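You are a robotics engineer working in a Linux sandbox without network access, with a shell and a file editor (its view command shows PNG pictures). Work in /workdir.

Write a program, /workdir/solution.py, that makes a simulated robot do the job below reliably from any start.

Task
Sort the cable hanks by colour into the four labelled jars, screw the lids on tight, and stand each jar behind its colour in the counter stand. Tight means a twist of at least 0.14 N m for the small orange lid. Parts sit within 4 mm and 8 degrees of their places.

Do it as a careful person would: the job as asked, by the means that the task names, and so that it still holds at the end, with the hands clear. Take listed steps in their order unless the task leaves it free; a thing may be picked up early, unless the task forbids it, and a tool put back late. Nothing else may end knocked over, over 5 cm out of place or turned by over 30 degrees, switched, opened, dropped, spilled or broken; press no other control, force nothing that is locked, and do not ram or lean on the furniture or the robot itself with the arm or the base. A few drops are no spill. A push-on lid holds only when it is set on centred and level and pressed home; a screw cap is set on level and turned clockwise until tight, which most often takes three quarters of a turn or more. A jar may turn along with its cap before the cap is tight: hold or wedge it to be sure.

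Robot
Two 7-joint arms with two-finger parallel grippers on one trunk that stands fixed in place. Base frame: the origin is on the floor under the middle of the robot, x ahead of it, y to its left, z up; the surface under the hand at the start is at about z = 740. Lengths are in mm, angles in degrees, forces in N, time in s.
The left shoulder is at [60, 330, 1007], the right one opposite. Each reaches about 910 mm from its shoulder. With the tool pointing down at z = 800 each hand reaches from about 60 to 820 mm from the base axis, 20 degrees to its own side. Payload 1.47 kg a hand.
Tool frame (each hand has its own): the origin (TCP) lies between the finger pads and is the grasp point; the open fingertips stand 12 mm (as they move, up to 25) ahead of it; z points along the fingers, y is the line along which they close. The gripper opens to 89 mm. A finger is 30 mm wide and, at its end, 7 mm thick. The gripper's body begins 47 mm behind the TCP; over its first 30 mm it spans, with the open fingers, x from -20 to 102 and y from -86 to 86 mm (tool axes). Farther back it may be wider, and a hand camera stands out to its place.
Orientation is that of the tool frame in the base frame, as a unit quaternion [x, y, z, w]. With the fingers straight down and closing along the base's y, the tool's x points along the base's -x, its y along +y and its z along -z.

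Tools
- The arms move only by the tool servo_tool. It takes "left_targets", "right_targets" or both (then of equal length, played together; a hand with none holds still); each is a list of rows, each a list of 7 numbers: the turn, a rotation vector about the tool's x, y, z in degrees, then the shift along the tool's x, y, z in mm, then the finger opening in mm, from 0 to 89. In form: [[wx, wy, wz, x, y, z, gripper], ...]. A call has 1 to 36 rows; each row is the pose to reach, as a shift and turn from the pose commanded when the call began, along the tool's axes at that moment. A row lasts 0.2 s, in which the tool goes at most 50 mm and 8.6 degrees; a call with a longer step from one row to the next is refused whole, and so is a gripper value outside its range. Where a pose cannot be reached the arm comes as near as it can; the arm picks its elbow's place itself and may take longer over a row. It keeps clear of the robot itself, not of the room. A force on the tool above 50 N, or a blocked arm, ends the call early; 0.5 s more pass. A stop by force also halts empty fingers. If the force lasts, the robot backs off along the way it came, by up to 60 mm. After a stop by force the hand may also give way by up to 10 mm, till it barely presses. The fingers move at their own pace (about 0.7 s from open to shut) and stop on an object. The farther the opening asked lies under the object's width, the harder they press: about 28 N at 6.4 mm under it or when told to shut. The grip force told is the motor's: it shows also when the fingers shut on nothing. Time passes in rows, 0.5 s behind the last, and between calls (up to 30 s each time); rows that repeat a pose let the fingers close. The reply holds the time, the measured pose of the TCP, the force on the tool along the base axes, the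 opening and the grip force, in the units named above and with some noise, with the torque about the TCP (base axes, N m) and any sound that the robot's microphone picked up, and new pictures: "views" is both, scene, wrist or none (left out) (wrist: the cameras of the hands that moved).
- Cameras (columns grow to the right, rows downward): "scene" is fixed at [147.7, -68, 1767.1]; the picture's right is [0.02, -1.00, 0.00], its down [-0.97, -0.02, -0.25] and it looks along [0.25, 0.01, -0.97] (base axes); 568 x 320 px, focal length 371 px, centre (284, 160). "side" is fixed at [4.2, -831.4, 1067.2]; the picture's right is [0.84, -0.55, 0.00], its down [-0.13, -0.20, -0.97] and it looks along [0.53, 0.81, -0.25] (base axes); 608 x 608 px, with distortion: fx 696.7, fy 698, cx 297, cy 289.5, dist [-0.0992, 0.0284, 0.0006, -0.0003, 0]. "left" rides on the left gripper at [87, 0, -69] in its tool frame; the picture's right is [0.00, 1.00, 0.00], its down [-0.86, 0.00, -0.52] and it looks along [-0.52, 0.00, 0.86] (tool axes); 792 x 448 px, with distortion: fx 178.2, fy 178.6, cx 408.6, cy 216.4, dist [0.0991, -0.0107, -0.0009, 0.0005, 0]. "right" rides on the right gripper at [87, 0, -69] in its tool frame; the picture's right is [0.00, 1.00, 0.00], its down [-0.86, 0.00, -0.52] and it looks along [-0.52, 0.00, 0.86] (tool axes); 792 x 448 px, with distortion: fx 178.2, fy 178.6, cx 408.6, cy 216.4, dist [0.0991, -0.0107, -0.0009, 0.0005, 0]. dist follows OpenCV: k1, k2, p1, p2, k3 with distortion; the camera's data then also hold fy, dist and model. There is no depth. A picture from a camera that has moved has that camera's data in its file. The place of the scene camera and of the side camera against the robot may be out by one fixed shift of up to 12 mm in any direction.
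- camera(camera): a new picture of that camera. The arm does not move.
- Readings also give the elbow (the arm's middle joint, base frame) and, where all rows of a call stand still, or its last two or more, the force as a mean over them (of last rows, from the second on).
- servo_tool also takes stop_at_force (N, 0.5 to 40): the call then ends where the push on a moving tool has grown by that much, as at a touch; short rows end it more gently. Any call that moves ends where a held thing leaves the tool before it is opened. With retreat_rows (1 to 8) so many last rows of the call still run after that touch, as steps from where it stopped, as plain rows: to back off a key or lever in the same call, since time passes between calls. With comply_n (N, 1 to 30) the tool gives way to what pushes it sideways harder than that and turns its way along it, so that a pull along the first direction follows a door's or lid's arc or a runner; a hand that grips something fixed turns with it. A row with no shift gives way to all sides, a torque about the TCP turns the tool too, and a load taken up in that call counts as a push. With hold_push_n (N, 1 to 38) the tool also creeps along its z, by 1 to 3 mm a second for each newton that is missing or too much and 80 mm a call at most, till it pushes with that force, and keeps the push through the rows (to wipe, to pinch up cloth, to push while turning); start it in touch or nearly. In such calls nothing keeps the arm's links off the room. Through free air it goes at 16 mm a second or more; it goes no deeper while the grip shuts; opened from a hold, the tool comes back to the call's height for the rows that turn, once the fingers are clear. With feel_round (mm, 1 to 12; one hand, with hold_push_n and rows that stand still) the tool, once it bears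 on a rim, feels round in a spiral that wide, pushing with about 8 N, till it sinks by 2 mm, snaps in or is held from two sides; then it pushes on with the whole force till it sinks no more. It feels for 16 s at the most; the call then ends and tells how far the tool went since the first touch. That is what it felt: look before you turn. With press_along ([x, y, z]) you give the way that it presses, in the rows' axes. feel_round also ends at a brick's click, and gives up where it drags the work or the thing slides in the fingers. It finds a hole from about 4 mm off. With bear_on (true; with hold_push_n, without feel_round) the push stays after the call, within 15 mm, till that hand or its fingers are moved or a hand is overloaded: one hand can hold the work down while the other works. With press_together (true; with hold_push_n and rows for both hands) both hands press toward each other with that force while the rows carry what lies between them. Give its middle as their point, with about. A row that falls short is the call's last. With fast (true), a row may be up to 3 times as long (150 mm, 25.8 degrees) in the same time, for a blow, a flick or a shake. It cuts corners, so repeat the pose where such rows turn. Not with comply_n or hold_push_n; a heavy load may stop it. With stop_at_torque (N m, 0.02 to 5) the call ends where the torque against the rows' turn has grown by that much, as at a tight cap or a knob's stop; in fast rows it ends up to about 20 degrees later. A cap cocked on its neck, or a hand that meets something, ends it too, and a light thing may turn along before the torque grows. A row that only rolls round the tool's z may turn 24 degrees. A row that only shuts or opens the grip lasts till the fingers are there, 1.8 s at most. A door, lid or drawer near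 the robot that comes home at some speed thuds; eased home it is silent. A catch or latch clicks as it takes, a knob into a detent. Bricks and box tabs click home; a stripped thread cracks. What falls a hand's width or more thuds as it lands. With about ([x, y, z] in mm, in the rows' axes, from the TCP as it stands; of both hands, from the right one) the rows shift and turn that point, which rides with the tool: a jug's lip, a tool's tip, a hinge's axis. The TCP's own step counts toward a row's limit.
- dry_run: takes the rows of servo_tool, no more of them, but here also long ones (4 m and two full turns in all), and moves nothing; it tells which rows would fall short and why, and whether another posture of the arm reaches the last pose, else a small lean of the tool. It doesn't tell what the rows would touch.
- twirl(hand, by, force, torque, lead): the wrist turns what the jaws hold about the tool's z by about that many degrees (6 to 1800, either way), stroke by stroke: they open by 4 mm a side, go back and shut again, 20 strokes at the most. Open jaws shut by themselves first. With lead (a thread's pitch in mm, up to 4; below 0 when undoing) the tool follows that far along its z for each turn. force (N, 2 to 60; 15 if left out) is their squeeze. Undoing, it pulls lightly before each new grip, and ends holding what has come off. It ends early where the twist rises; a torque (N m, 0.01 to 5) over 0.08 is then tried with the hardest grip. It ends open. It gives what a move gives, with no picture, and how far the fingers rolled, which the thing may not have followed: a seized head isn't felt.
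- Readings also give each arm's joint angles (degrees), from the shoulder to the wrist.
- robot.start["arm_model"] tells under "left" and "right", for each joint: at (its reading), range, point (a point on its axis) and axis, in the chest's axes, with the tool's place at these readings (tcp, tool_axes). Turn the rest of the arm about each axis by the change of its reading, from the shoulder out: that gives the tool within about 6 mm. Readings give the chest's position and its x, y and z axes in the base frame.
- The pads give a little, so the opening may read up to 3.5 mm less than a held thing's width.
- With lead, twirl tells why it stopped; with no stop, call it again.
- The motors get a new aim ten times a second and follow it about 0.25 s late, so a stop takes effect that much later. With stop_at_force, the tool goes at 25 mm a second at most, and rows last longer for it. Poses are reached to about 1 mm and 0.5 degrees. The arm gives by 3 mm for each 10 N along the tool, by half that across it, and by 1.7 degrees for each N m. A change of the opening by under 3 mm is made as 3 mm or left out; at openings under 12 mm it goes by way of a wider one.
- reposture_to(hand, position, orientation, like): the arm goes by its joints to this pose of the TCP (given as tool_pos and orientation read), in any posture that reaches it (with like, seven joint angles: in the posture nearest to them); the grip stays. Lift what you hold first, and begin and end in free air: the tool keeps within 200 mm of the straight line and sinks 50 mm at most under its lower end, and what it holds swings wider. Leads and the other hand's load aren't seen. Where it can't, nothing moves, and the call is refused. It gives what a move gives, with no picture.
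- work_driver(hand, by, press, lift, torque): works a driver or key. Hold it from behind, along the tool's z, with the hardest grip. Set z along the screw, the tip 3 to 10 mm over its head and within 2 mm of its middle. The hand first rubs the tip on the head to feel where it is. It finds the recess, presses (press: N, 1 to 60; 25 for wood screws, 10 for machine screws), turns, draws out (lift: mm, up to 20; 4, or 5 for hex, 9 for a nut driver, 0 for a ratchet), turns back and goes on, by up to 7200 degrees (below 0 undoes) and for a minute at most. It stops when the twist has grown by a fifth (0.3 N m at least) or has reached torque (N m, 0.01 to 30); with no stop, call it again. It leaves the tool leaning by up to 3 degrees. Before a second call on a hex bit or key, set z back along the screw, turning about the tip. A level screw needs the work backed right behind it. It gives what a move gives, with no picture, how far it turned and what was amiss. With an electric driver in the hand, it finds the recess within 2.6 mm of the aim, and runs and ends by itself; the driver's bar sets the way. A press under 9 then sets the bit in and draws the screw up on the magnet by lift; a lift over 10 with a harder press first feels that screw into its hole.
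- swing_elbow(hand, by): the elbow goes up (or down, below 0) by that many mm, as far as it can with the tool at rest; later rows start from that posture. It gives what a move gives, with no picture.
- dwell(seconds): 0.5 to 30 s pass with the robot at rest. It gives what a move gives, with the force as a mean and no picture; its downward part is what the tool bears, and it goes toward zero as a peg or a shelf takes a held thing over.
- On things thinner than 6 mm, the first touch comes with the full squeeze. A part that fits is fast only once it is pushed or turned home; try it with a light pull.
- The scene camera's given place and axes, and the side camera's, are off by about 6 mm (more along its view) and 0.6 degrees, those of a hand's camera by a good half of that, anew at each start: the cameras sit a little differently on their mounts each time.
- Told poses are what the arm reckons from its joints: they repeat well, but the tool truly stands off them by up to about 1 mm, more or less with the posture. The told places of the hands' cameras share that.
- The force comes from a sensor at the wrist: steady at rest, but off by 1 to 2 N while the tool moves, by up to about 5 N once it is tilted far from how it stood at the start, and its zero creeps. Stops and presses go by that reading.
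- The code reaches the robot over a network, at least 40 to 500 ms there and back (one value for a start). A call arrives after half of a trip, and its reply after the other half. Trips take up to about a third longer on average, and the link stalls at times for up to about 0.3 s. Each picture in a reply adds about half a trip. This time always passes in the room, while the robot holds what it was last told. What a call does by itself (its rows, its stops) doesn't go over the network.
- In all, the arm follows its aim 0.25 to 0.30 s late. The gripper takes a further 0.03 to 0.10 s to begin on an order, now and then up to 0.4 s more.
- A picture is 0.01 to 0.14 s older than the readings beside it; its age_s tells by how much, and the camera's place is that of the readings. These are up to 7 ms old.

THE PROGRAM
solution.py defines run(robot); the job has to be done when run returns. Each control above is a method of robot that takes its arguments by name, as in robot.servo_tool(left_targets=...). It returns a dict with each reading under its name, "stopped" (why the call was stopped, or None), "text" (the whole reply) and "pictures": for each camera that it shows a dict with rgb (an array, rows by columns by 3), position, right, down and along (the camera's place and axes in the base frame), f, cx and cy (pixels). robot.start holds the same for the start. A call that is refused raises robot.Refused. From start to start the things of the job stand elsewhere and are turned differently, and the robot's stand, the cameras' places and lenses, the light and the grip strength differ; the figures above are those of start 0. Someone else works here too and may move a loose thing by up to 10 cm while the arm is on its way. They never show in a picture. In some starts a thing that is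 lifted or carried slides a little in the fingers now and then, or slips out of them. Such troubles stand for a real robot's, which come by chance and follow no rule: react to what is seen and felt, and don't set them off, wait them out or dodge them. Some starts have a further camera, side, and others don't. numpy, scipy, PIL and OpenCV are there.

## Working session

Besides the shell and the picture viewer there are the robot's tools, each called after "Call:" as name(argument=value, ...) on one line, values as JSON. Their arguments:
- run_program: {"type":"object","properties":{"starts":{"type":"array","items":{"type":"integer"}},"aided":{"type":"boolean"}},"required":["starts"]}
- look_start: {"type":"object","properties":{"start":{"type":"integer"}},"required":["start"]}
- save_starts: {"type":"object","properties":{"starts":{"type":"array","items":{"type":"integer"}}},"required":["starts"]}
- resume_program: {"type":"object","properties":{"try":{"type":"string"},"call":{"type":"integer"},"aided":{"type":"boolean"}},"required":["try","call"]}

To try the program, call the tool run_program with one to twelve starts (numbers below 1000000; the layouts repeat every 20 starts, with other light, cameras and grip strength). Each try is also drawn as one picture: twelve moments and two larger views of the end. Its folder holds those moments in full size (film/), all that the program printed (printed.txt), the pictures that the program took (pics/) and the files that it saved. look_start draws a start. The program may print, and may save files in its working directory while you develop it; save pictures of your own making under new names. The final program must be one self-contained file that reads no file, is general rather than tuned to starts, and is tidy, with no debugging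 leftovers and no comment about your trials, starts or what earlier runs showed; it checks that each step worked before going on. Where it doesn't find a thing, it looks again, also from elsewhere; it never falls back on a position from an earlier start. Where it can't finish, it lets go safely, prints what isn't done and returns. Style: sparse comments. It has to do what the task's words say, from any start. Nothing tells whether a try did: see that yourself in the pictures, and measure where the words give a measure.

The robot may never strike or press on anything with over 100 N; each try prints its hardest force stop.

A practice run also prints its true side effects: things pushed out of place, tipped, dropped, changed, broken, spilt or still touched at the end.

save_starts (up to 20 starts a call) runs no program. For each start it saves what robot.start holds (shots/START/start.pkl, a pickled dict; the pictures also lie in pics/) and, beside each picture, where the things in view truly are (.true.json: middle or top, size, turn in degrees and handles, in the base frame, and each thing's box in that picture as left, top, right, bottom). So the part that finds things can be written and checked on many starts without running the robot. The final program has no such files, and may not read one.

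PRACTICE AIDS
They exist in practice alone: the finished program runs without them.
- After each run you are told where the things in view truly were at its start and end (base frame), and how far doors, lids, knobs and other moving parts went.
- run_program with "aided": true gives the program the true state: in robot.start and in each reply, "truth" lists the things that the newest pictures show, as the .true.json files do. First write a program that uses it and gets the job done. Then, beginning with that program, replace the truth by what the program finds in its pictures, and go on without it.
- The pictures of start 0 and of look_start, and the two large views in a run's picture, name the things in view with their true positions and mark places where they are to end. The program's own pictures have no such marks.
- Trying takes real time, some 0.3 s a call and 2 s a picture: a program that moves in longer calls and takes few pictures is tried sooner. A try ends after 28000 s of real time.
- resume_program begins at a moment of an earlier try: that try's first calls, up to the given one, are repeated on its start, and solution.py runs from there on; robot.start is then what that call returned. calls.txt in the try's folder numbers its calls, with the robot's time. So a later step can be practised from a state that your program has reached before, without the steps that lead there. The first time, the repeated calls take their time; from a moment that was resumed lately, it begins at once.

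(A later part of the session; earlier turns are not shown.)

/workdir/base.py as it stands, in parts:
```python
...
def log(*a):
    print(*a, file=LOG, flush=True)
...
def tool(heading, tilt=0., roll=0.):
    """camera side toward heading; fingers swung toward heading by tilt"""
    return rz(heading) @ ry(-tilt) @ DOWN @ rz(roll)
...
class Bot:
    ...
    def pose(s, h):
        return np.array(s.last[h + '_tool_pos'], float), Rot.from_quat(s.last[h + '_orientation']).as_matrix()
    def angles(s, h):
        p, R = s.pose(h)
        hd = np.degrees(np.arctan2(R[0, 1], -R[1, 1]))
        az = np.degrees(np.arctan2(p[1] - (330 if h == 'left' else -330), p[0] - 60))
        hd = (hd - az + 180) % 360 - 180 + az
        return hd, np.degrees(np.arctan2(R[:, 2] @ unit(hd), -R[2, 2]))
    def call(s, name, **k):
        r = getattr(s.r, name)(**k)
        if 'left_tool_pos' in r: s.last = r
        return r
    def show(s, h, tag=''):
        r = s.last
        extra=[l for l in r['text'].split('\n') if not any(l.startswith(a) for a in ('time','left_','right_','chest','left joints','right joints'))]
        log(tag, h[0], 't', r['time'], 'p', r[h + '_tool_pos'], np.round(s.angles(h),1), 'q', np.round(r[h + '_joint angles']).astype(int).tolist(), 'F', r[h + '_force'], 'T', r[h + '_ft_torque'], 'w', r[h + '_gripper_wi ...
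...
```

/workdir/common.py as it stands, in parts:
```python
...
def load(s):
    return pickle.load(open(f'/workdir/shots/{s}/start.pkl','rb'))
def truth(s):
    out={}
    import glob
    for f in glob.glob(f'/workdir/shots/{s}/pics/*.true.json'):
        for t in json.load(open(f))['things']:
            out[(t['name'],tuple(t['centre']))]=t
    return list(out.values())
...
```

View /workdir/start0/pics/000_scene.png

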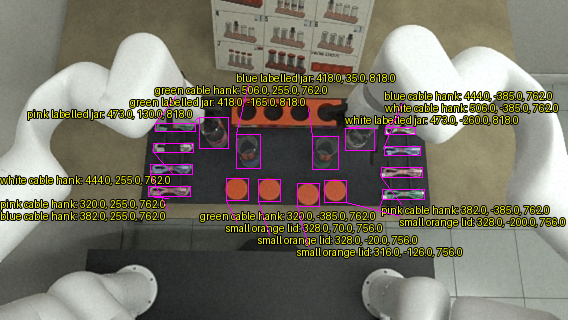

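View /workdir/start0/pics/000_side.png

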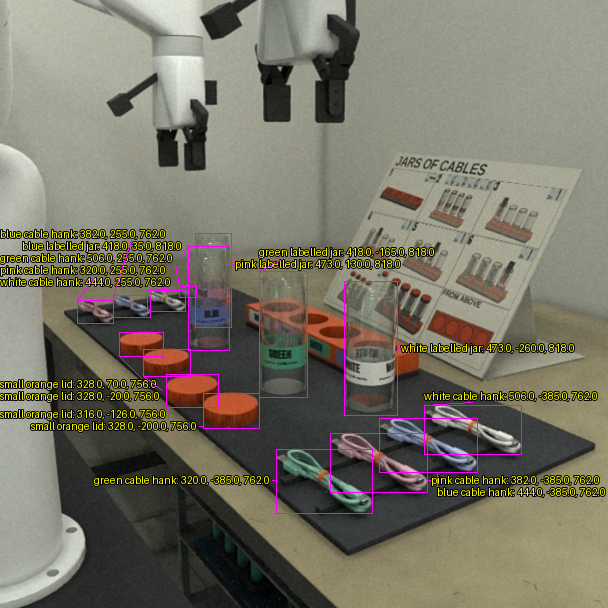

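```bash
cd /workdir; python -c "
from common import *
for t in truth(0): print(t)
for s in range(20):
    print(s,[(t['name'][:5],t['centre'][:2],t.get('turn',t.get('yaw'))) for t in sorted(truth(s),key=lambda t:t['name']) if 'jar' in t['name'] or 'stand' in t['name']])
"; cat exp6.py; cat exp5.py; cat runs/009_start0/printed.txt | tail -30 | cut -c1-300
```

```text
{'name': 'white labelled jar', 'centre': [473.0, -260.0, 818.0], 'size': [55.0, 55.0, 140.0], 'yaw': -90.0, 'tilt': 0, 'foot_top_z': [748.0, 888.0], 'box': [-45, 160, 183, 247]}
{'name': 'white cable hank', 'centre': [444.0, 255.0, 762.0], 'size': [14.0, 28.0, 113.0], 'yaw': 94.0, 'tilt': 90, 'foot_top_z': [755.0, 769.0], 'box': [433, 161, 501, 178]}
{'name': 'white cable hank', 'centre': [506.0, -385.0, 762.0], 'size': [14.0, 28.0, 113.0], 'yaw': 94.0, 'tilt': 90, 'foot_top_z': [755.0, 769.0], 'box': [28, 192, 101, 207]}
{'name': 'pink labelled jar', 'centre': [473.0, 130.0, 818.0], 'size': [55.0, 55.0, 140.0], 'yaw': -65.0, 'tilt': 0, 'foot_top_z': [748.0, 888.0], 'box': [366, 169, 410, 241]}
{'name': 'pink cable hank', 'centre': [320.0, 255.0, 762.0], 'size': [14.0, 28.0, 113.0], 'yaw': 94.0, 'tilt': 90, 'foot_top_z': [755.0, 769.0], 'box': [440, 55, 533, 89]}
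{'name': 'pink cable hank', 'centre': [382.0, -385.0, 762.0], 'size': [14.0, 28.0, 113.0], 'yaw': 94.0, 'tilt': 90, 'foot_top_z': [755.0, 769.0], 'box': [-45, 99, 40, 125]}
{'name': 'green labelled jar', 'centre': [418.0, -165.0, 818.0], 'size': [55.0, 55.0, 140.0], 'yaw': -40.0, 'tilt': 0, 'foot_top_z': [748.0, 888.0], 'box': [2, 118, 228, 203]}
{'name': 'green cable hank', 'centre': [506.0, 255.0, 762.0], 'size': [14.0, 28.0, 113.0], 'yaw': 94.0, 'tilt': 90, 'foot_top_z': [755.0, 769.0], 'box': [430, 194, 492, 209]}
{'name': 'green cable hank', 'centre': [320.0, -385.0, 762.0], 'size': [14.0, 28.0, 113.0], 'yaw': 94.0, 'tilt': 90, 'foot_top_z': [755.0, 769.0], 'box': [-45, 36, -16, 62]}
{'name': 'blue labelled jar', 'centre': [418.0, 35.0, 818.0], 'size': [55.0, 55.0, 140.0], 'yaw': -15.0, 'tilt': 0, 'foot_top_z': [748.0, 888.0], 'box': [260, 130, 354, 204]}
{'name': 'blue cable hank', 'centre': [382.0, 255.0, 762.0], 'size': [14.0, 28.0, 113.0], 'yaw': 94.0, 'tilt': 90, 'foot_top_z': [755.0, 769.0], 'box': [435, 117, 514, 139]}
{'name': 'blue cable hank', 'centre': [444.0, -385.0, 762.0], 'size': [14.0, 28.0, 113.0], 'yaw': 94.0, 'tilt': 90, 'foot_top_z': [755.0, 769.0], 'box': [-19, 149, 84, 171]}
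{'name': 'small orange lid', 'centre': [328.0, 70.0, 756.0], 'size': [59.0, 59.0, 16.0], 'yaw': 90.0, 'tilt': 0, 'foot_top_z': [748.0, 764.0], 'box': [320, 48, 370, 110]}
{'name': 'small orange lid', 'centre': [328.0, -20.0, 756.0], 'size': [59.0, 59.0, 16.0], 'yaw': 120.0, 'tilt': 0, 'foot_top_z': [748.0, 764.0], 'box': [243, 43, 305, 108]}
{'name': 'small orange lid', 'centre': [316.0, -126.0, 756.0], 'size': [59.0, 59.0, 16.0], 'yaw': 83.0, 'tilt': 0, 'foot_top_z': [748.0, 764.0], 'box': [135, 19, 217, 92]}
{'name': 'small orange lid', 'centre': [328.0, -200.0, 756.0], 'size': [59.0, 59.0, 16.0], 'yaw': -180.0, 'tilt': 0, 'foot_top_z': [748.0, 764.0], 'box': [70, 29, 161, 99]}
0 [('blue ', [418.0, 35.0], -15.0), ('green', [418.0, -165.0], -40.0), ('pink ', [473.0, 130.0], -65.0), ('white', [473.0, -260.0], -90.0)]
1 [('blue ', [368.0, -15.0], -15.0), ('green', [371.0, -226.0], 131.0), ('pink ', [423.0, 80.0], -65.0), ('white', [410.0, -324.0], 169.0)]
2 [('blue ', [468.0, 185.0], -15.0), ('green', [468.0, -15.0], -40.0), ('pink ', [523.0, 280.0], -65.0), ('white', [523.0, -110.0], -90.0)]
3 [('blue ', [375.0, 127.0], -61.0), ('green', [368.0, -65.0], -40.0), ('pink ', [423.0, 230.0], -65.0), ('white', [423.0, -160.0], -90.0)]
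4 [('blue ', [368.0, 185.0], -15.0), ('green', [368.0, -15.0], -40.0), ('pink ', [434.0, 292.0], -74.0), ('white', [423.0, -110.0], -90.0)]
5 [('blue ', [468.0, 85.0], -15.0), ('green', [486.0, -115.0], 88.0), ('pink ', [523.0, 180.0], -65.0), ('white', [523.0, -210.0], -90.0)]
6 [('blue ', [471.0, 148.0], 86.0), ('green', [468.0, -65.0], -40.0), ('pink ', [523.0, 230.0], -65.0), ('white', [537.0, -175.0], 77.0)]
7 [('blue ', [518.0, -15.0], -15.0), ('green', [524.0, -229.0], 81.0), ('pink ', [573.0, 80.0], -65.0), ('white', [574.0, -319.0], -90.0)]
8 [('blue ', [427.0, 126.0], 164.0), ('green', [418.0, -65.0], -40.0), ('pink ', [473.0, 230.0], -65.0), ('white', [458.0, -146.0], 87.0)]
9 [('blue ', [518.0, -15.0], -15.0), ('green', [518.0, -215.0], -40.0), ('pink ', [560.0, 85.0], 75.0), ('white', [573.0, -310.0], -90.0)]
10 [('blue ', [518.0, 35.0], -15.0), ('green', [518.0, -165.0], -40.0), ('pink ', [573.0, 130.0], -65.0), ('white', [591.0, -266.0], 100.0)]
11 [('blue ', [518.0, -15.0], -15.0), ('green', [518.0, -215.0], -40.0), ('pink ', [573.0, 80.0], -65.0), ('white', [573.0, -310.0], -90.0)]
12 [('blue ', [518.0, 185.0], -15.0), ('green', [518.0, -15.0], -40.0), ('pink ', [563.0, 295.0], 76.0), ('white', [573.0, -110.0], -90.0)]
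13 [('blue ', [368.0, 85.0], -15.0), ('green', [368.0, -115.0], -40.0), ('pink ', [423.0, 180.0], -65.0), ('white', [404.0, -221.0], -96.0)]
14 [('blue ', [418.0, 135.0], -15.0), ('green', [418.0, -65.0], -40.0), ('pink ', [473.0, 230.0], -65.0), ('white', [481.0, -177.0], -91.0)]
15 [('blue ', [418.0, 85.0], -15.0), ('green', [418.0, -115.0], -40.0), ('pink ', [473.0, 180.0], -65.0), ('white', [456.0, -217.0], -145.0)]
16 [('blue ', [518.0, 135.0], -15.0), ('green', [518.0, -65.0], -40.0), ('pink ', [572.0, 248.0], 104.0), ('white', [573.0, -160.0], -90.0)]
17 [('blue ', [418.0, 85.0], -15.0), ('green', [418.0, -115.0], -40.0), ('pink ', [473.0, 180.0], -65.0), ('white', [453.0, -224.0], 73.0)]
18 [('blue ', [518.0, 35.0], -15.0), ('green', [518.0, -165.0], -40.0), ('pink ', [573.0, 130.0], -65.0), ('white', [559.0, -266.0], 176.0)]
19 [('blue ', [518.0, 35.0], -15.0), ('green', [518.0, -165.0], -40.0), ('pink ', [573.0, 130.0], -65.0), ('white', [557.0, -253.0], -8.0)]
def rep(b,h,tag,j):
    b.call('dwell',seconds=0.6)
    l=T(b,'lid',j); k=T(b,'jar',j); r=b.last
    log(tag,r[h+'_tool_pos'],round(b.angles(h)[0]),'lid',l['centre'][2],l['yaw'],l['tilt'],'jar',k['yaw'],k['tilt'], 'F',r[h+'_force'],r[h+'_ft_torque'],r['left_ft_torque'][2])
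def turn(b,h,a,n,**k):
    r=b.call('servo_tool',**{h+'_targets':[[0,0,a*i/n,0,0,3.3*a*i/n/360,0] for i in range(1,n+1)]},**k)
    if r['stopped'] or 'sound' in r['text'] or 'short' in r['text']: b.show(h)
def run(robot):
    b = Bot(robot); h='right'
    r = b.call('reposture_to', hand='right', position=[330,-330,1050], orientation=Rot.from_matrix(tool(0)).as_quat().tolist(), like=[0,-42,0,138,0,83,0])
    l=np.array(T(b,'lid',[328,-200])['centre']); j=np.array(T(b,'green lab',[328,-200])['centre'])
    b.move(h,[l[0],l[1],950],-90,0,grip=80)
    b.move(h,[l[0],l[1],790],-90,0)
    b.move(h,[l[0],l[1],771],-90,0); b.fingers(h,0,2)
    b.move(h,[l[0],l[1],1000],-90,0); b.move(h,[400,-350,1000],0,0)
    R=tool(-10,80); g=np.array([j[0],j[1],815.])-R[:,2]*6
    r = b.call('reposture_to', hand='left', position=[g[0],g[1],980], orientation=Rot.from_matrix(R).as_quat().tolist(), like=[24,30,50,120,-125,85,138]); b.show('left','rep')
    b.move('left',g,-10,80,grip=80); b.show('left','at'); b.snap('left','pre')
    b.fingers('left',0,1); b.show('left','held'); b.snap('side','a')
    b.move(h,[j[0],j[1],960],35,0); b.move(h,[j[0],j[1],916],35,0); b.show(h); rep(b,h,'over',j)
    b.snap('side','a'); b.snap('left','a');b.snap('right','a'); b.snap('scene','a')
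    for d in [(3,0),(2,0),(1,0),(-1,0),(-2,0),(-3,0),(0,3),(0,2),(0,1),(0,-1),(0,-2),(0,-3),(0,0)]:
        b.move(h,[j[0]+d[0],j[1]+d[1],914],35,0); b.move(h,[j[0]+d[0],j[1]+d[1],914],35,0)
        b.move(h,[j[0]+d[0],j[1]+d[1],900],35,0,stop_at_force=4,step=1)
        b.call('servo_tool',right_targets=[[0,0,0,0,0,0,0]]*3,hold_push_n=5); rep(b,h,str(d),j)
        if d!=(0,0): b.move(h,b.pose(h)[0]*[1,1,0]+[0,0,914])
    for s in range(5):
        turn(b,h,90,6,hold_push_n=4,stop_at_torque=.1); rep(b,h,'turn',j)
        p=b.pose(h)[0]; b.fingers(h,70,1); b.move(h,p,35,0); b.fingers(h,0,1)
    for i in range(18):
        turn(b,h,5,2); rep(b,h,'tight',j)
def rep(b,h,tag,j):
    b.show(h,tag); b.call('dwell',seconds=0.5)
    l=T(b,'lid',j); k=T(b,'jar',j)
    log('     lid',l['centre'],l['yaw'],l['tilt'],'jar',k['centre'],k['yaw'],k['tilt'], 'F',b.last[h+'_force'],b.last[h+'_ft_torque'],'left',b.last['left_force'],b.last['left_ft_torque'])
def turn(b,h,a,n,**k):
    return b.call('servo_tool',**{h+'_targets':[[0,0,a*i/n,0,0,3.3*a*i/n/360,0] for i in range(1,n+1)]},**k)
def run(robot):
    b = Bot(robot); h='right'
    r = b.call('reposture_to', hand='right', position=[330,-330,1050], orientation=Rot.from_matrix(tool(0)).as_quat().tolist(), like=[0,-42,0,138,0,83,0]); b.show(h)
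    l=np.array(T(b,'lid',[328,-200])['centre']); j=np.array(T(b,'green lab',[328,-200])['centre'])
    b.move(h,[l[0],l[1],950],-90,0,grip=80)
    b.move(h,[l[0],l[1],790],-90,0)
    b.move(h,[l[0],l[1],771],-90,0); b.fingers(h,0,2); b.show(h,'grip')
    b.move(h,[l[0],l[1],940],-90,0); b.show(h,'up')
    b.move(h,[j[0],j[1],940],150,0); b.move(h,[j[0],j[1],915],150,0); rep(b,h,'over',j)
    d=j-np.array(T(b,'lid',j)['centre']); d[2]=0; p=b.pose(h)[0]+d+[2,0,0];  b.move(h,p,150,0); rep(b,h,'over',j)
    b.move(h,[p[0],p[1],885],150,0,stop_at_force=4,step=3); rep(b,h,'on',j)
    turn(b,h,240,16,hold_push_n=5,stop_at_torque=.1); rep(b,h,'turn',j)
    b.fingers(h,72,1); rep(b,h,'open',j)
    b.move(h,[j[0],j[1],901],150,0); b.fingers(h,0,1); rep(b,h,'regrip',j)
    turn(b,h,180,12,hold_push_n=5,stop_at_torque=.1); rep(b,h,'turn',j)
    b.move(h,b.pose(h)[0]+[0,0,10]); rep(b,h,'lift',j);b.move(h,b.pose(h)[0]-[0,0,12],stop_at_force=2,step=3); rep(b,h,'down',j)
    b.fingers(h,72,1);  b.move(h,[j[0],j[1],899],30,0); b.fingers(h,0,1); rep(b,h,'regrip',j)
    R=tool(-10,85); g=np.array([j[0],j[1],815.])-R[:,2]*4; pre=g-R[:,2]*80
    r = b.call('reposture_to', hand='left', position=[pre[0],pre[1],1000], orientation=Rot.from_matrix(R).as_quat().tolist(), like=[31,46,40,125,-140,85,145]); b.show('left','rep')
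    b.snap('side','a')
    b.move('left',pre,-10,85,grip=75,stop_at_force=5); b.show('left','pre'); b.snap('side','a'); b.snap('left','pre')
    b.move('left',g,-10,85,grip=75,stop_at_force=5); b.show('left','at'); b.snap('side','a')
    b.fingers('left',0,1); b.show('left','held'); rep(b,h,'held',j); b.snap('side','a'); b.snap('left','a');b.snap('right','a'); b.snap('scene','a')
    for i in range(16):
        turn(b,h,6,2); rep(b,h,'tight',j)
```

```bash
cd /workdir; python -c "
from common import *
for s in range(20):
    T=truth(s); print(s,sorted({tuple(t['foot_top_z']) for t in T if 'lid' in t['name'] or 'jar' in t['name']}), sorted({t['name'] for t in T if not any(k in t['name'] for k in ('hank','jar','lid'))}), load(s)['chest position'], 'side' in load(s)['pictures'])
"
cat > exp7.py <<'E'
def rows_to(b,h,p,hd,tilt,n):
    p0,R0=b.pose(h); h0,t0=b.angles(h); p=np.array(p,float)
    return [[*Rot.from_matrix(R0.T @ tool(h0 + (hd - h0) * i / n, t0 + (tilt - t0) * i / n)).as_rotvec(degrees=True).tolist(), *(R0.T @ (p - p0) * i / n).tolist(), 89] for i in range(1, n + 1)]
def run(robot):
    import time
    b = Bot(robot); log(time.time())
    S=[dict(robot.start)]
    for h,s in (('left',1),('right',-1)):
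        r=b.call('reposture_to', hand=h, position=[380,s*240,1010], orientation=Rot.from_matrix(tool(-s*100,10)).as_quat().tolist(), like=[-s*15,-35,0,140,s*10,80,s*85]); b.show(h)
    S.append(dict(b.call('servo_tool',left_targets=[[0,0,0,0,0,0,89]],right_targets=[[0,0,0,0,0,0,89]],views='both')))
    for p,hd,t in (([380,200,1030],-15,15),([400,190,1000],75,0),([400,330,960],90,-20)):
        r=b.call('servo_tool',left_targets=rows_to(b,'left',p,hd,t,12),right_targets=rows_to(b,'right',np.array(p)*[1,-1,1],-hd,t,12),views='wrist'); b.show('left'); b.show('right')
        S.append(dict(r))
    pickle.dump(S,open('survey.pkl','wb')); log(time.time())
E
cat base.py exp7.py > solution.py
```

```text
0 [(748.0, 764.0), (748.0, 888.0)] [] [0.0, -0.0, 1006.9] True
1 [(748.0, 764.0), (748.0, 888.0)] [] [-0.1, -0.1, 1007.1] True
2 [(748.0, 764.0), (748.0, 888.0)] [] [-0.1, -0.0, 1007.0] True
3 [(748.0, 764.0), (748.0, 888.0)] [] [0.0, -0.0, 1007.1] True
4 [(748.0, 764.0), (748.0, 888.0)] [] [-0.1, -0.0, 1006.8] True
5 [(748.0, 764.0), (748.0, 888.0)] [] [-0.1, -0.0, 1007.0] True
6 [(748.0, 764.0), (748.0, 888.0)] [] [0.0, -0.2, 1007.0] True
7 [(748.0, 764.0), (748.0, 888.0)] [] [-0.1, -0.0, 1006.9] True
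8 [(748.0, 764.0), (748.0, 888.0)] [] [-0.0, 0.1, 1006.9] True
9 [(748.0, 764.0), (748.0, 888.0)] [] [0.0, 0.0, 1007.1] True
10 [(748.0, 764.0), (748.0, 888.0)] [] [0.0, -0.0, 1006.9] True
11 [(748.0, 764.0), (748.0, 888.0)] [] [-0.1, -0.0, 1007.1] True
12 [(748.0, 764.0), (748.0, 888.0)] [] [0.2, -0.0, 1007.0] True
13 [(748.0, 764.0), (748.0, 888.0)] [] [0.1, 0.2, 1006.9] True
14 [(748.0, 764.0), (748.0, 888.0)] [] [-0.1, -0.1, 1007.0] True
15 [(748.0, 764.0), (748.0, 888.0)] [] [-0.0, -0.1, 1007.0] True
16 [(748.0, 764.0), (748.0, 888.0)] [] [-0.1, -0.2, 1007.0] True
17 [(748.0, 764.0), (748.0, 888.0)] [] [0.0, -0.2, 1007.1] True
18 [(748.0, 764.0), (748.0, 888.0)] [] [0.1, 0.0, 1006.9] True
19 [(748.0, 764.0), (748.0, 888.0)] [] [-0.0, -0.1, 1006.8] True
```

Call:
run_program(starts=[101,102,103,104,107,112], aided=true)

```text
start 101: the program crashed; ended at 13 s after 5 calls; force stops 0; side effects: none; picture: runs/010_start101/film.png
truly, at the start (base frame, mm): white labelled jar middle [410.0, -324.0, 818.0], turned 170.0 degrees; white cable hank middle [394.0, 205.0, 762.0], turned 94.0 degrees; white cable hank middle [456.0, -435.0, 762.0], turned 94.0 degrees; pink labelled jar middle [423.0, 80.0, 818.0], turned -65.0 degrees; pink cable hank middle [270.0, 205.0, 762.0], turned 94.0 degrees; pink cable hank middle [332.0, -435.0, 762.0], turned 94.0 degrees; green labelled jar middle [371.0, -226.0, 818.0], turned 131.0 degrees; green cable hank middle [456.0, 205.0, 762.0], turned 94.0 degrees; green cable hank middle [270.0, -435.0, 762.0], turned 94.0 degrees; blue labelled jar middle [368.0, -15.0, 818.0], turned -15.0 degrees; blue cable hank middle [332.0, 205.0, 762.0], turned 94.0 degrees; blue cable hank middle [394.0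, -435.0, 762.0], turned 94.0 degrees; small orange lid middle [278.0, 20.0, 756.0], turned 90.0 degrees; small orange lid middle [278.0, -70.0, 756.0], turned 120.0 degrees; small orange lid middle [278.0, -160.0, 756.0], turned 150.0 degrees; small orange lid middle [278.0, -250.0, 756.0], turned -180.0 degrees
truly, at the end (base frame, mm): white labelled jar middle [410.0, -324.0, 818.0], turned 170.0 degrees; white cable hank middle [394.0, 205.0, 762.0], turned 94.0 degrees; white cable hank middle [456.0, -435.0, 762.0], turned 94.0 degrees; pink labelled jar middle [423.0, 80.0, 818.0], turned -65.0 degrees; pink cable hank middle [270.0, 205.0, 762.0], turned 94.0 degrees; pink cable hank middle [332.0, -435.0, 762.0], turned 94.0 degrees; green labelled jar middle [371.0, -226.0, 818.0], turned 131.0 degrees; green cable hank middle [456.0, 205.0, 762.0], turned 94.0 degrees; green cable hank middle [270.0, -435.0, 762.0], turned 94.0 degrees; blue labelled jar middle [368.0, -15.0, 818.0], turned -15.0 degrees; blue cable hank middle [332.0, 205.0, 762.0], turned 94.0 degrees; blue cable hank middle [394.0, -435.0, 762.0], turned 94.0 degrees; small orange lid middle [278.0, 20.0, 756.0], turned 90.0 degrees; small orange lid middle [278.0, -70.0, 756.0], turned 120.0 degrees; small orange lid middle [278.0, -160.0, 756.0], turned 150.0 degrees; small orange lid middle [278.0, -250.0, 756.0], turned -180.0 degrees
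Traceback (most recent call last):
  File "solution.py", line 67, in run
    r=b.call('servo_tool',left_targets=rows_to(b,'left',p,hd,t,12),right_targets=rows_to(b,'right',np.array(p)*[1,-1,1],-hd,t,12),views='wrist'); b.show('left'); b.show('right')
  File "solution.py", line 28, in call
    r = getattr(s.r, name)(**k)
Refused: row 1 steps farther than a row can; nothing moved

start 102: the program ran to its end; ended at 17 s after 6 calls; force stops 0; side effects: none; picture: runs/010_start102/film.png
truly, at the start (base frame, mm): white labelled jar middle [523.0, -110.0, 818.0], turned -90.0 degrees; white cable hank middle [494.0, 405.0, 762.0], turned 94.0 degrees; white cable hank middle [556.0, -235.0, 762.0], turned 94.0 degrees; pink labelled jar middle [523.0, 280.0, 818.0], turned -65.0 degrees; pink cable hank middle [370.0, 405.0, 762.0], turned 94.0 degrees; pink cable hank middle [432.0, -235.0, 762.0], turned 94.0 degrees; green labelled jar middle [468.0, -15.0, 818.0], turned -40.0 degrees; green cable hank middle [556.0, 405.0, 762.0], turned 94.0 degrees; green cable hank middle [370.0, -235.0, 762.0], turned 94.0 degrees; blue labelled jar middle [468.0, 185.0, 818.0], turned -15.0 degrees; blue cable hank middle [432.0, 405.0, 762.0], turned 94.0 degrees; blue cable hank middle [494.0, -235.0, 762.0], turned 94.0 degrees; small orange lid middle [369.0, 231.0, 756.0], turned 165.0 degrees; small orange lid middle [378.0, 130.0, 756.0], turned 120.0 degrees; small orange lid middle [378.0, 40.0, 756.0], turned 150.0 degrees; small orange lid middle [378.0, -50.0, 756.0], turned 180.0 degrees
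truly, at the end (base frame, mm): white labelled jar middle [523.0, -110.0, 818.0], turned -90.0 degrees; white cable hank middle [494.0, 405.0, 762.0], turned 94.0 degrees; white cable hank middle [556.0, -235.0, 762.0], turned 94.0 degrees; pink labelled jar middle [523.0, 280.0, 818.0], turned -65.0 degrees; pink cable hank middle [370.0, 405.0, 762.0], turned 94.0 degrees; pink cable hank middle [432.0, -235.0, 762.0], turned 94.0 degrees; green labelled jar middle [468.0, -15.0, 818.0], turned -40.0 degrees; green cable hank middle [556.0, 405.0, 762.0], turned 94.0 degrees; green cable hank middle [370.0, -235.0, 762.0], turned 94.0 degrees; blue labelled jar middle [468.0, 185.0, 818.0], turned -15.0 degrees; blue cable hank middle [432.0, 405.0, 762.0], turned 94.0 degrees; blue cable hank middle [494.0, -235.0, 762.0], turned 94.0 degrees; small orange lid middle [369.0, 231.0, 756.0], turned 165.0 degrees; small orange lid middle [378.0, 130.0, 756.0], turned 120.0 degrees; small orange lid middle [378.0, 40.0, 756.0], turned 150.0 degrees; small orange lid middle [378.0, -50.0, 756.0], turned 180.0 degrees

start 103: the program ran to its end; ended at 17 s after 6 calls; force stops 0; side effects: none; picture: runs/010_start103/film.png
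truly, at the start (base frame, mm): white labelled jar middle [423.0, -160.0, 818.0], turned -90.0 degrees; white cable hank middle [394.0, 355.0, 762.0], turned 94.0 degrees; white cable hank middle [456.0, -285.0, 762.0], turned 94.0 degrees; pink labelled jar middle [423.0, 230.0, 818.0], turned -65.0 degrees; pink cable hank middle [270.0, 355.0, 762.0], turned 94.0 degrees; pink cable hank middle [332.0, -285.0, 762.0], turned 94.0 degrees; green labelled jar middle [368.0, -65.0, 818.0], turned -40.0 degrees; green cable hank middle [456.0, 355.0, 762.0], turned 94.0 degrees; green cable hank middle [270.0, -285.0, 762.0], turned 94.0 degrees; blue labelled jar middle [375.0, 127.0, 818.0], turned -61.0 degrees; blue cable hank middle [332.0, 355.0, 762.0], turned 94.0 degrees; blue cable hank middle [394.0, -285.0, 762.0], turned 94.0 degrees; small orange lid middle [278.0, 170.0, 756.0], turned 90.0 degrees; small orange lid middle [278.0, 80.0, 756.0], turned 120.0 degrees; small orange lid middle [278.0, -10.0, 756.0], turned 150.0 degrees; small orange lid middle [278.0, -100.0, 756.0], turned 180.0 degrees
truly, at the end (base frame, mm): white labelled jar middle [423.0, -160.0, 818.0], turned -90.0 degrees; white cable hank middle [394.0, 355.0, 762.0], turned 94.0 degrees; white cable hank middle [456.0, -285.0, 762.0], turned 94.0 degrees; pink labelled jar middle [423.0, 230.0, 818.0], turned -65.0 degrees; pink cable hank middle [270.0, 355.0, 762.0], turned 94.0 degrees; pink cable hank middle [332.0, -285.0, 762.0], turned 94.0 degrees; green labelled jar middle [368.0, -65.0, 818.0], turned -40.0 degrees; green cable hank middle [456.0, 355.0, 762.0], turned 94.0 degrees; green cable hank middle [270.0, -285.0, 762.0], turned 94.0 degrees; blue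 labelled jar middle [375.0, 127.0, 818.0], turned -61.0 degrees; blue cable hank middle [332.0, 355.0, 762.0], turned 94.0 degrees; blue cable hank middle [394.0, -285.0, 762.0], turned 94.0 degrees; small orange lid middle [278.0, 170.0, 756.0], turned 90.0 degrees; small orange lid middle [278.0, 80.0, 756.0], turned 120.0 degrees; small orange lid middle [278.0, -10.0, 756.0], turned 150.0 degrees; small orange lid middle [278.0, -100.0, 756.0], turned 180.0 degrees

start 104: the program ran to its end; ended at 16 s after 6 calls; force stops 0; side effects: none; picture: runs/010_start104/film.png
truly, at the start (base frame, mm): white labelled jar middle [423.0, -110.0, 818.0], turned -90.0 degrees; white cable hank middle [394.0, 405.0, 762.0], turned 94.0 degrees; white cable hank middle [456.0, -235.0, 762.0], turned 94.0 degrees; pink labelled jar middle [434.0, 292.0, 818.0], turned -74.0 degrees; pink cable hank middle [270.0, 405.0, 762.0], turned 94.0 degrees; pink cable hank middle [332.0, -235.0, 762.0], turned 94.0 degrees; green labelled jar middle [368.0, -15.0, 818.0], turned -40.0 degrees; green cable hank middle [456.0, 405.0, 762.0], turned 94.0 degrees; green cable hank middle [270.0, -235.0, 762.0], turned 94.0 degrees; blue labelled jar middle [368.0, 185.0, 818.0], turned -15.0 degrees; blue cable hank middle [332.0, 405.0, 762.0], turned 94.0 degrees; blue cable hank middle [394.0, -235.0, 762.0], turned 94.0 degrees; small orange lid middle [278.0, 220.0, 756.0], turned 90.0 degrees; small orange lid middle [278.0, 130.0, 756.0], turned 120.0 degrees; small orange lid middle [278.0, 40.0, 756.0], turned 150.0 degrees; small orange lid middle [278.0, -50.0, 756.0], turned -180.0 degrees
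truly, at the end (base frame, mm): white labelled jar middle [423.0, -110.0, 818.0], turned -90.0 degrees; white cable hank middle [394.0, 405.0, 762.0], turned 94.0 degrees; white cable hank middle [456.0, -235.0, 762.0], turned 94.0 degrees; pink labelled jar middle [434.0, 292.0, 818.0], turned -74.0 degrees; pink cable hank middle [270.0, 405.0, 762.0], turned 94.0 degrees; pink cable hank middle [332.0, -235.0, 762.0], turned 94.0 degrees; green labelled jar middle [368.0, -15.0, 818.0], turned -40.0 degrees; green cable hank middle [456.0, 405.0, 762.0], turned 94.0 degrees; green cable hank middle [270.0, -235.0, 762.0], turned 94.0 degrees; blue labelled jar middle [368.0, 185.0, 818.0], turned -15.0 degrees; blue cable hank middle [332.0, 405.0, 762.0], turned 94.0 degrees; blue cable hank middle [394.0, -235.0, 762.0], turned 94.0 degrees; small orange lid middle [278.0, 220.0, 756.0], turned 90.0 degrees; small orange lid middle [278.0, 130.0, 756.0], turned 120.0 degrees; small orange lid middle [278.0, 40.0, 756.0], turned 150.0 degrees; small orange lid middle [278.0, -50.0, 756.0], turned -180.0 degrees

start 107: the program crashed; ended at 8 s after 5 calls; force stops 0; side effects: none; picture: runs/010_start107/film.png
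truly, at the start (base frame, mm): white labelled jar middle [574.0, -319.0, 818.0], turned -90.0 degrees; white cable hank middle [544.0, 205.0, 762.0], turned 94.0 degrees; white cable hank middle [606.0, -435.0, 762.0], turned 94.0 degrees; pink labelled jar middle [573.0, 80.0, 818.0], turned -65.0 degrees; pink cable hank middle [420.0, 205.0, 762.0], turned 94.0 degrees; pink cable hank middle [482.0, -435.0, 762.0], turned 94.0 degrees; green labelled jar middle [524.0, -229.0, 818.0], turned 81.0 degrees; green cable hank middle [606.0, 205.0, 762.0], turned 94.0 degrees; green cable hank middle [420.0, -435.0, 762.0], turned 94.0 degrees; blue labelled jar middle [518.0, -15.0, 818.0], turned -15.0 degrees; blue cable hank middle [482.0, 205.0, 762.0], turned 94.0 degrees; blue cable hank middle [544.0, -435.0, 762.0], turned 94.0 degrees; small orange lid middle [428.0, 20.0, 756.0], turned 90.0 degrees; small orange lid middle [428.0, -70.0, 756.0], turned 120.0 degrees; small orange lid middle [428.0, -160.0, 756.0], turned 150.0 degrees; small orange lid middle [428.0, -250.0, 756.0], turned -180.0 degrees
truly, at the end (base frame, mm): white labelled jar middle [574.0, -319.0, 818.0], turned -90.0 degrees; white cable hank middle [544.0, 205.0, 762.0], turned 94.0 degrees; white cable hank middle [606.0, -435.0, 762.0], turned 94.0 degrees; pink labelled jar middle [573.0, 80.0, 818.0], turned -65.0 degrees; pink cable hank middle [420.0, 205.0, 762.0], turned 94.0 degrees; pink cable hank middle [482.0, -435.0, 762.0], turned 94.0 degrees; green labelled jar middle [524.0, -229.0, 818.0], turned 81.0 degrees; green cable hank middle [606.0, 205.0, 762.0], turned 94.0 degrees; green cable hank middle [420.0, -435.0, 762.0], turned 94.0 degrees; blue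 labelled jar middle [518.0, -15.0, 818.0], turned -15.0 degrees; blue cable hank middle [482.0, 205.0, 762.0], turned 94.0 degrees; blue cable hank middle [544.0, -435.0, 762.0], turned 94.0 degrees; small orange lid middle [428.0, 20.0, 756.0], turned 90.0 degrees; small orange lid middle [428.0, -70.0, 756.0], turned 120.0 degrees; small orange lid middle [428.0, -160.0, 756.0], turned 150.0 degrees; small orange lid middle [428.0, -250.0, 756.0], turned -180.0 degrees
Traceback (most recent call last):
  File "solution.py", line 67, in run
    r=b.call('servo_tool',left_targets=rows_to(b,'left',p,hd,t,12),right_targets=rows_to(b,'right',np.array(p)*[1,-1,1],-hd,t,12),views='wrist'); b.show('left'); b.show('right')
  File "solution.py", line 28, in call
    r = getattr(s.r, name)(**k)
Refused: row 1 steps farther than a row can; nothing moved

start 112: the program ran to its end; ended at 17 s after 6 calls; force stops 0; side effects: none; picture: runs/010_start112/film.png
truly, at the start (base frame, mm): white labelled jar middle [573.0, -110.0, 818.0], turned -90.0 degrees; white cable hank middle [544.0, 405.0, 762.0], turned 94.0 degrees; white cable hank middle [606.0, -235.0, 762.0], turned 94.0 degrees; pink labelled jar middle [563.0, 295.0, 818.0], turned 76.0 degrees; pink cable hank middle [420.0, 405.0, 762.0], turned 94.0 degrees; pink cable hank middle [482.0, -235.0, 762.0], turned 94.0 degrees; green labelled jar middle [518.0, -15.0, 818.0], turned -40.0 degrees; green cable hank middle [606.0, 405.0, 762.0], turned 94.0 degrees; green cable hank middle [420.0, -235.0, 762.0], turned 94.0 degrees; blue labelled jar middle [518.0, 185.0, 818.0], turned -15.0 degrees; blue cable hank middle [482.0, 405.0, 762.0], turned 94.0 degrees; blue cable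 hank middle [544.0, -235.0, 762.0], turned 94.0 degrees; small orange lid middle [428.0, 220.0, 756.0], turned 90.0 degrees; small orange lid middle [428.0, 130.0, 756.0], turned 120.0 degrees; small orange lid middle [428.0, 40.0, 756.0], turned 150.0 degrees; small orange lid middle [428.0, -50.0, 756.0], turned 180.0 degrees
truly, at the end (base frame, mm): white labelled jar middle [573.0, -110.0, 818.0], turned -90.0 degrees; white cable hank middle [544.0, 405.0, 762.0], turned 94.0 degrees; white cable hank middle [606.0, -235.0, 762.0], turned 94.0 degrees; pink labelled jar middle [563.0, 295.0, 818.0], turned 76.0 degrees; pink cable hank middle [420.0, 405.0, 762.0], turned 94.0 degrees; pink cable hank middle [482.0, -235.0, 762.0], turned 94.0 degrees; green labelled jar middle [518.0, -15.0, 818.0], turned -40.0 degrees; green cable hank middle [606.0, 405.0, 762.0], turned 94.0 degrees; green cable hank middle [420.0, -235.0, 762.0], turned 94.0 degrees; blue labelled jar middle [518.0, 185.0, 818.0], turned -15.0 degrees; blue cable hank middle [482.0, 405.0, 762.0], turned 94.0 degrees; blue cable hank middle [544.0, -235.0, 762.0], turned 94.0 degrees; small orange lid middle [428.0, 220.0, 756.0], turned 90.0 degrees; small orange lid middle [428.0, 130.0, 756.0], turned 120.0 degrees; small orange lid middle [428.0, 40.0, 756.0], turned 150.0 degrees; small orange lid middle [428.0, -50.0, 756.0], turned 180.0 degrees
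```

```bash
cd /workdir; for d in runs/01*; do echo $d; cut -c1-150 $d/log.txt; done | head -70
```

```text
runs/010_start101
1798140620.3842463
 l t 3.4 p [406.7, 113.3, 1033.0] [-110.4   16.5] q [-61, 70, 121, 123, -48, 88, -39] F [0.6, 0.3, -0.2] T [-0.04, 0.07, -0.03] w 88.8 0.0 ['the left 
 r t 9.2 p [380.0, -239.7, 1009.9] [100.1   9.9] q [18, -29, -8, 137, 7, 71, -90] F [-0.1, -0.2, 0.0] T [0.04, -0.02, 0.0] w 88.8 0.1 ['the left upper
 l t 12.4 p [405.3, 103.7, 1032.1] [-108.6   15.9] q [-60, 68, 120, 122, -48, 87, -36] F [0.4, 0.1, 0.2] T [-0.01, 0.04, -0.01] w 88.8 0.0 ['the left 
 r t 12.4 p [380.6, -239.1, 1010.2] [98.6 10.1] q [18, -29, -8, 137, 7, 71, -89] F [-0.1, -0.1, 0.1] T [0.02, -0.02, -0.01] w 88.8 0.1 ['the left uppe
runs/010_start102
1798140619.6694937
 l t 4.6 p [379.7, 240.2, 1010.6] [-99.9  10. ] q [-74, 85, 129, 132, -53, 106, -32] F [0.2, 0.0, 0.1] T [0.02, 0.03, -0.02] w 88.7 0.0 
 r t 6.5 p [380.4, -240.5, 1009.7] [99.9 10.1] q [20, -29, -10, 137, 6, 71, -90] F [0.4, -0.6, 0.2] T [0.05, 0.04, 0.0] w 88.7 0.0 
 l t 10.5 p [380.7, 199.9, 1029.7] [-14.7  14.8] q [-87, 64, 136, 140, -51, 85, 52] F [0.0, 0.1, -0.2] T [0.01, -0.01, -0.02] w 88.7 0.0 
 r t 10.5 p [380.4, -200.1, 1030.9] [14.9 14.9] q [2, -40, 17, 144, 12, 61, -3] F [0.3, 0.0, 0.5] T [0.0, 0.05, 0.0] w 88.7 0.1 
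 l t 13.8 p [400.1, 189.7, 1000.5] [75.  -0.3] q [-93, 38, 128, 130, -30, 77, 124] F [-0.2, 0.3, 0.0] T [-0.03, -0.03, -0.01] w 88.7 0.2 
 r t 13.8 p [399.0, -189.2, 999.9] [-75.   -0.1] q [-24, -28, 40, 132, 19, 72, 81] F [-0.1, 0.1, 0.4] T [-0.01, -0.01, -0.01] w 88.7 0.1 
 l t 16.9 p [399.7, 329.4, 959.6] [ 89.9 -20. ] q [-114, 60, 117, 140, -33, 73, 116] F [0.1, -0.2, -0.1] T [0.04, 0.01, -0.04] w 88.7 0.1 
 r t 16.9 p [400.4, -330.7, 960.0] [-90.1 -20. ] q [-33, -23, 18, 140, 28, 70, 62] F [-0.3, 0.2, 0.0] T [-0.03, -0.04, -0.02] w 88.7 0.0 
1798140639.167781
runs/010_start103
1798140645.594037
 l t 4.0 p [380.0, 240.0, 1010.5] [-99.9  10.2] q [-74, 86, 129, 132, -53, 106, -32] F [0.1, 0.1, -0.2] T [-0.03, 0.0, 0.01] w 88.8 0.1 
 r t 5.9 p [379.7, -240.2, 1010.0] [99.9 10.2] q [25, -30, -13, 138, 4, 71, -88] F [-0.4, 0.9, 0.0] T [-0.14, -0.07, 0.01] w 88.8 0.0 
 l t 10.0 p [379.3, 199.7, 1029.8] [-14.9  15. ] q [-86, 64, 136, 140, -51, 86, 52] F [0.0, 0.1, -0.2] T [-0.03, -0.01, 0.0] w 88.8 0.1 
 r t 10.0 p [379.9, -199.7, 1030.0] [14.8 15. ] q [6, -40, 14, 144, 10, 60, -1] F [-0.2, -0.2, 0.3] T [0.01, -0.05, -0.03] w 88.8 0.0 
 l t 13.2 p [400.6, 190.5, 1000.5] [75.  -0.2] q [-93, 38, 128, 130, -30, 77, 124] F [0.2, 0.2, 0.1] T [-0.03, 0.02, 0.01] w 88.8 0.1 
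 r t 13.2 p [400.2, -190.2, 999.6] [-75.   0.] q [-20, -27, 36, 132, 16, 71, 83] F [-0.4, 0.0, -0.3] T [0.01, -0.08, 0.0] w 88.8 0.1 
 l t 16.4 p [399.6, 330.1, 959.1] [ 89.9 -19.9] q [-114, 60, 117, 140, -33, 73, 116] F [0.1, 0.2, -0.1] T [-0.03, 0.0, 0.02] w 88.8 0.0 
 r t 16.4 p [400.1, -330.4, 960.1] [-90.  -20.1] q [-27, -23, 13, 140, 26, 69, 64] F [0.1, 0.3, 0.2] T [-0.04, -0.04, 0.01] w 88.8 0.0 
1798140662.7291346
runs/010_start104
1798140620.035493
 l t 4.5 p [379.7, 240.4, 1010.3] [-100.3   10.1] q [-74, 86, 129, 132, -53, 106, -32] F [-0.1, -0.4, 0.2] T [0.06, -0.02, 0.0] w 88.9 0.0 
 r t 6.2 p [379.8, -239.9, 1009.9] [99.8 10.2] q [20, -29, -9, 137, 6, 71, -90] F [0.2, 0.1, 0.2] T [-0.04, 0.04, 0.01] w 88.9 0.0 
 l t 10.1 p [380.4, 199.4, 1029.9] [-14.7  14.7] q [-86, 64, 136, 140, -51, 86, 52] F [0.0, 0.2, 0.3] T [-0.04, 0.02, -0.02] w 88.9 0.1 
 r t 10.1 p [380.5, -200.5, 1030.0] [14.9 15.1] q [1, -41, 18, 144, 12, 60, -3] F [-1.0, -0.1, 0.2] T [0.01, -0.13, 0.0] w 88.9 0.1 
 l t 13.2 p [400.1, 190.9, 999.6] [75.  -0.1] q [-94, 38, 128, 131, -29, 77, 124] F [-0.1, -0.2, 0.2] T [0.03, -0.01, 0.01] w 88.9 0.0 
 r t 13.2 p [399.4, -189.2, 999.7] [-75.    0.1] q [-25, -28, 40, 132, 19, 72, 81] F [0.0, 0.0, 0.1] T [-0.01, 0.0, 0.0] w 88.9 0.0 
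 l t 16.2 p [399.6, 329.3, 960.3] [ 89.6 -20. ] q [-114, 60, 118, 140, -33, 73, 116] F [-0.4, -0.3, 0.4] T [0.06, -0.05, 0.02] w 88.9 0.0 
 r t 16.2 p [400.3, -330.4, 960.3] [-90.2 -20. ] q [-32, -23, 18, 140, 28, 70, 63] F [-0.1, 0.1, 0.0] T [-0.02, -0.01, 0.0] w 88.9 0.1 
1798140639.5293155
runs/010_start107
1798140620.6401348
 l t 4.2 p [399.1, 123.6, 1015.6] [-115.2   12.9] q [-59, 69, 119, 122, -47, 92, -43] F [0.1, -0.1, -0.2] T [0.02, 0.02, -0.01] w 88.8 0.0 ['the left 
 r t 6.2 p [379.9, -240.4, 1009.9] [100.1  10. ] q [20, -29, -9, 137, 6, 71, -90] F [0.2, 0.1, 0.3] T [-0.04, 0.02, 0.0] w 88.8 0.0 ['hardest press of
 l t 8.1 p [398.0, 127.9, 1016.3] [-108.8   13.1] q [-62, 69, 120, 124, -47, 90, -37] F [-0.1, -0.2, 0.1] T [0.03, -0.02, 0.0] w 88.8 0.1 ['the left u
 r t 8.1 p [380.2, -238.0, 1011.5] [94.7 10.3] q [19, -30, -8, 138, 7, 71, -85] F [0.1, 0.2, 0.8] T [-0.06, 0.01, -0.01] w 88.8 0.0 ['the left upper a
runs/010_start112
1798140642.9647086
 l t 4.5 p [380.4, 240.7, 1010.2] [-99.8  10.3] q [-74, 86, 129, 132, -53, 106, -32] F [-0.1, -0.1, -0.2] T [0.02, -0.02, 0.0] w 88.9 0.1 
 r t 6.3 p [379.6, -240.2, 1009.7] [99.6 10. ] q [23, -30, -11, 138, 5, 71, -88] F [0.2, 0.0, 0.1] T [0.0, 0.03, 0.0] w 88.9 0.1 
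 l t 10.2 p [380.1, 200.1, 1029.7] [-15.1  14.9] q [-87, 64, 136, 140, -51, 85, 51] F [-0.4, -0.3, 0.1] T [0.03, -0.03, 0.01] w 88.9 0.1 
 r t 10.2 p [380.2, -199.9, 1030.3] [14.9 14.9] q [4, -40, 15, 144, 11, 60, -2] F [0.6, 0.0, 0.8] T [0.01, 0.1, 0.0] w 88.9 0.0 
 l t 13.4 p [400.2, 189.8, 1000.4] [74.9 -0. ] q [-94, 37, 128, 130, -29, 77, 123] F [0.3, -0.1, -0.2] T [0.02, 0.05, 0.0] w 88.9 0.0 
 r t 13.4 p [400.0, -190.0, 1000.1] [-74.9  -0.1] q [-22, -27, 38, 132, 17, 71, 82] F [-0.2, 0.0, 0.2] T [0.0, -0.03, 0.0] w 88.9 0.0 
 l t 16.6 p [398.9, 329.9, 959.5] [ 90.1 -20. ] q [-115, 60, 118, 140, -32, 73, 116] F [-0.2, -0.2, 0.1] T [0.04, -0.04, 0.0] w 88.9 0.0 
 r t 16.6 p [400.2, -330.6, 959.8] [-90.1 -20. ] q [-29, -23, 15, 140, 27, 70, 63] F [-0.2, -0.3, 0.3] T [0.04, -0.02, -0.02] w 88.9 0.2 
1798140660.4097447
```

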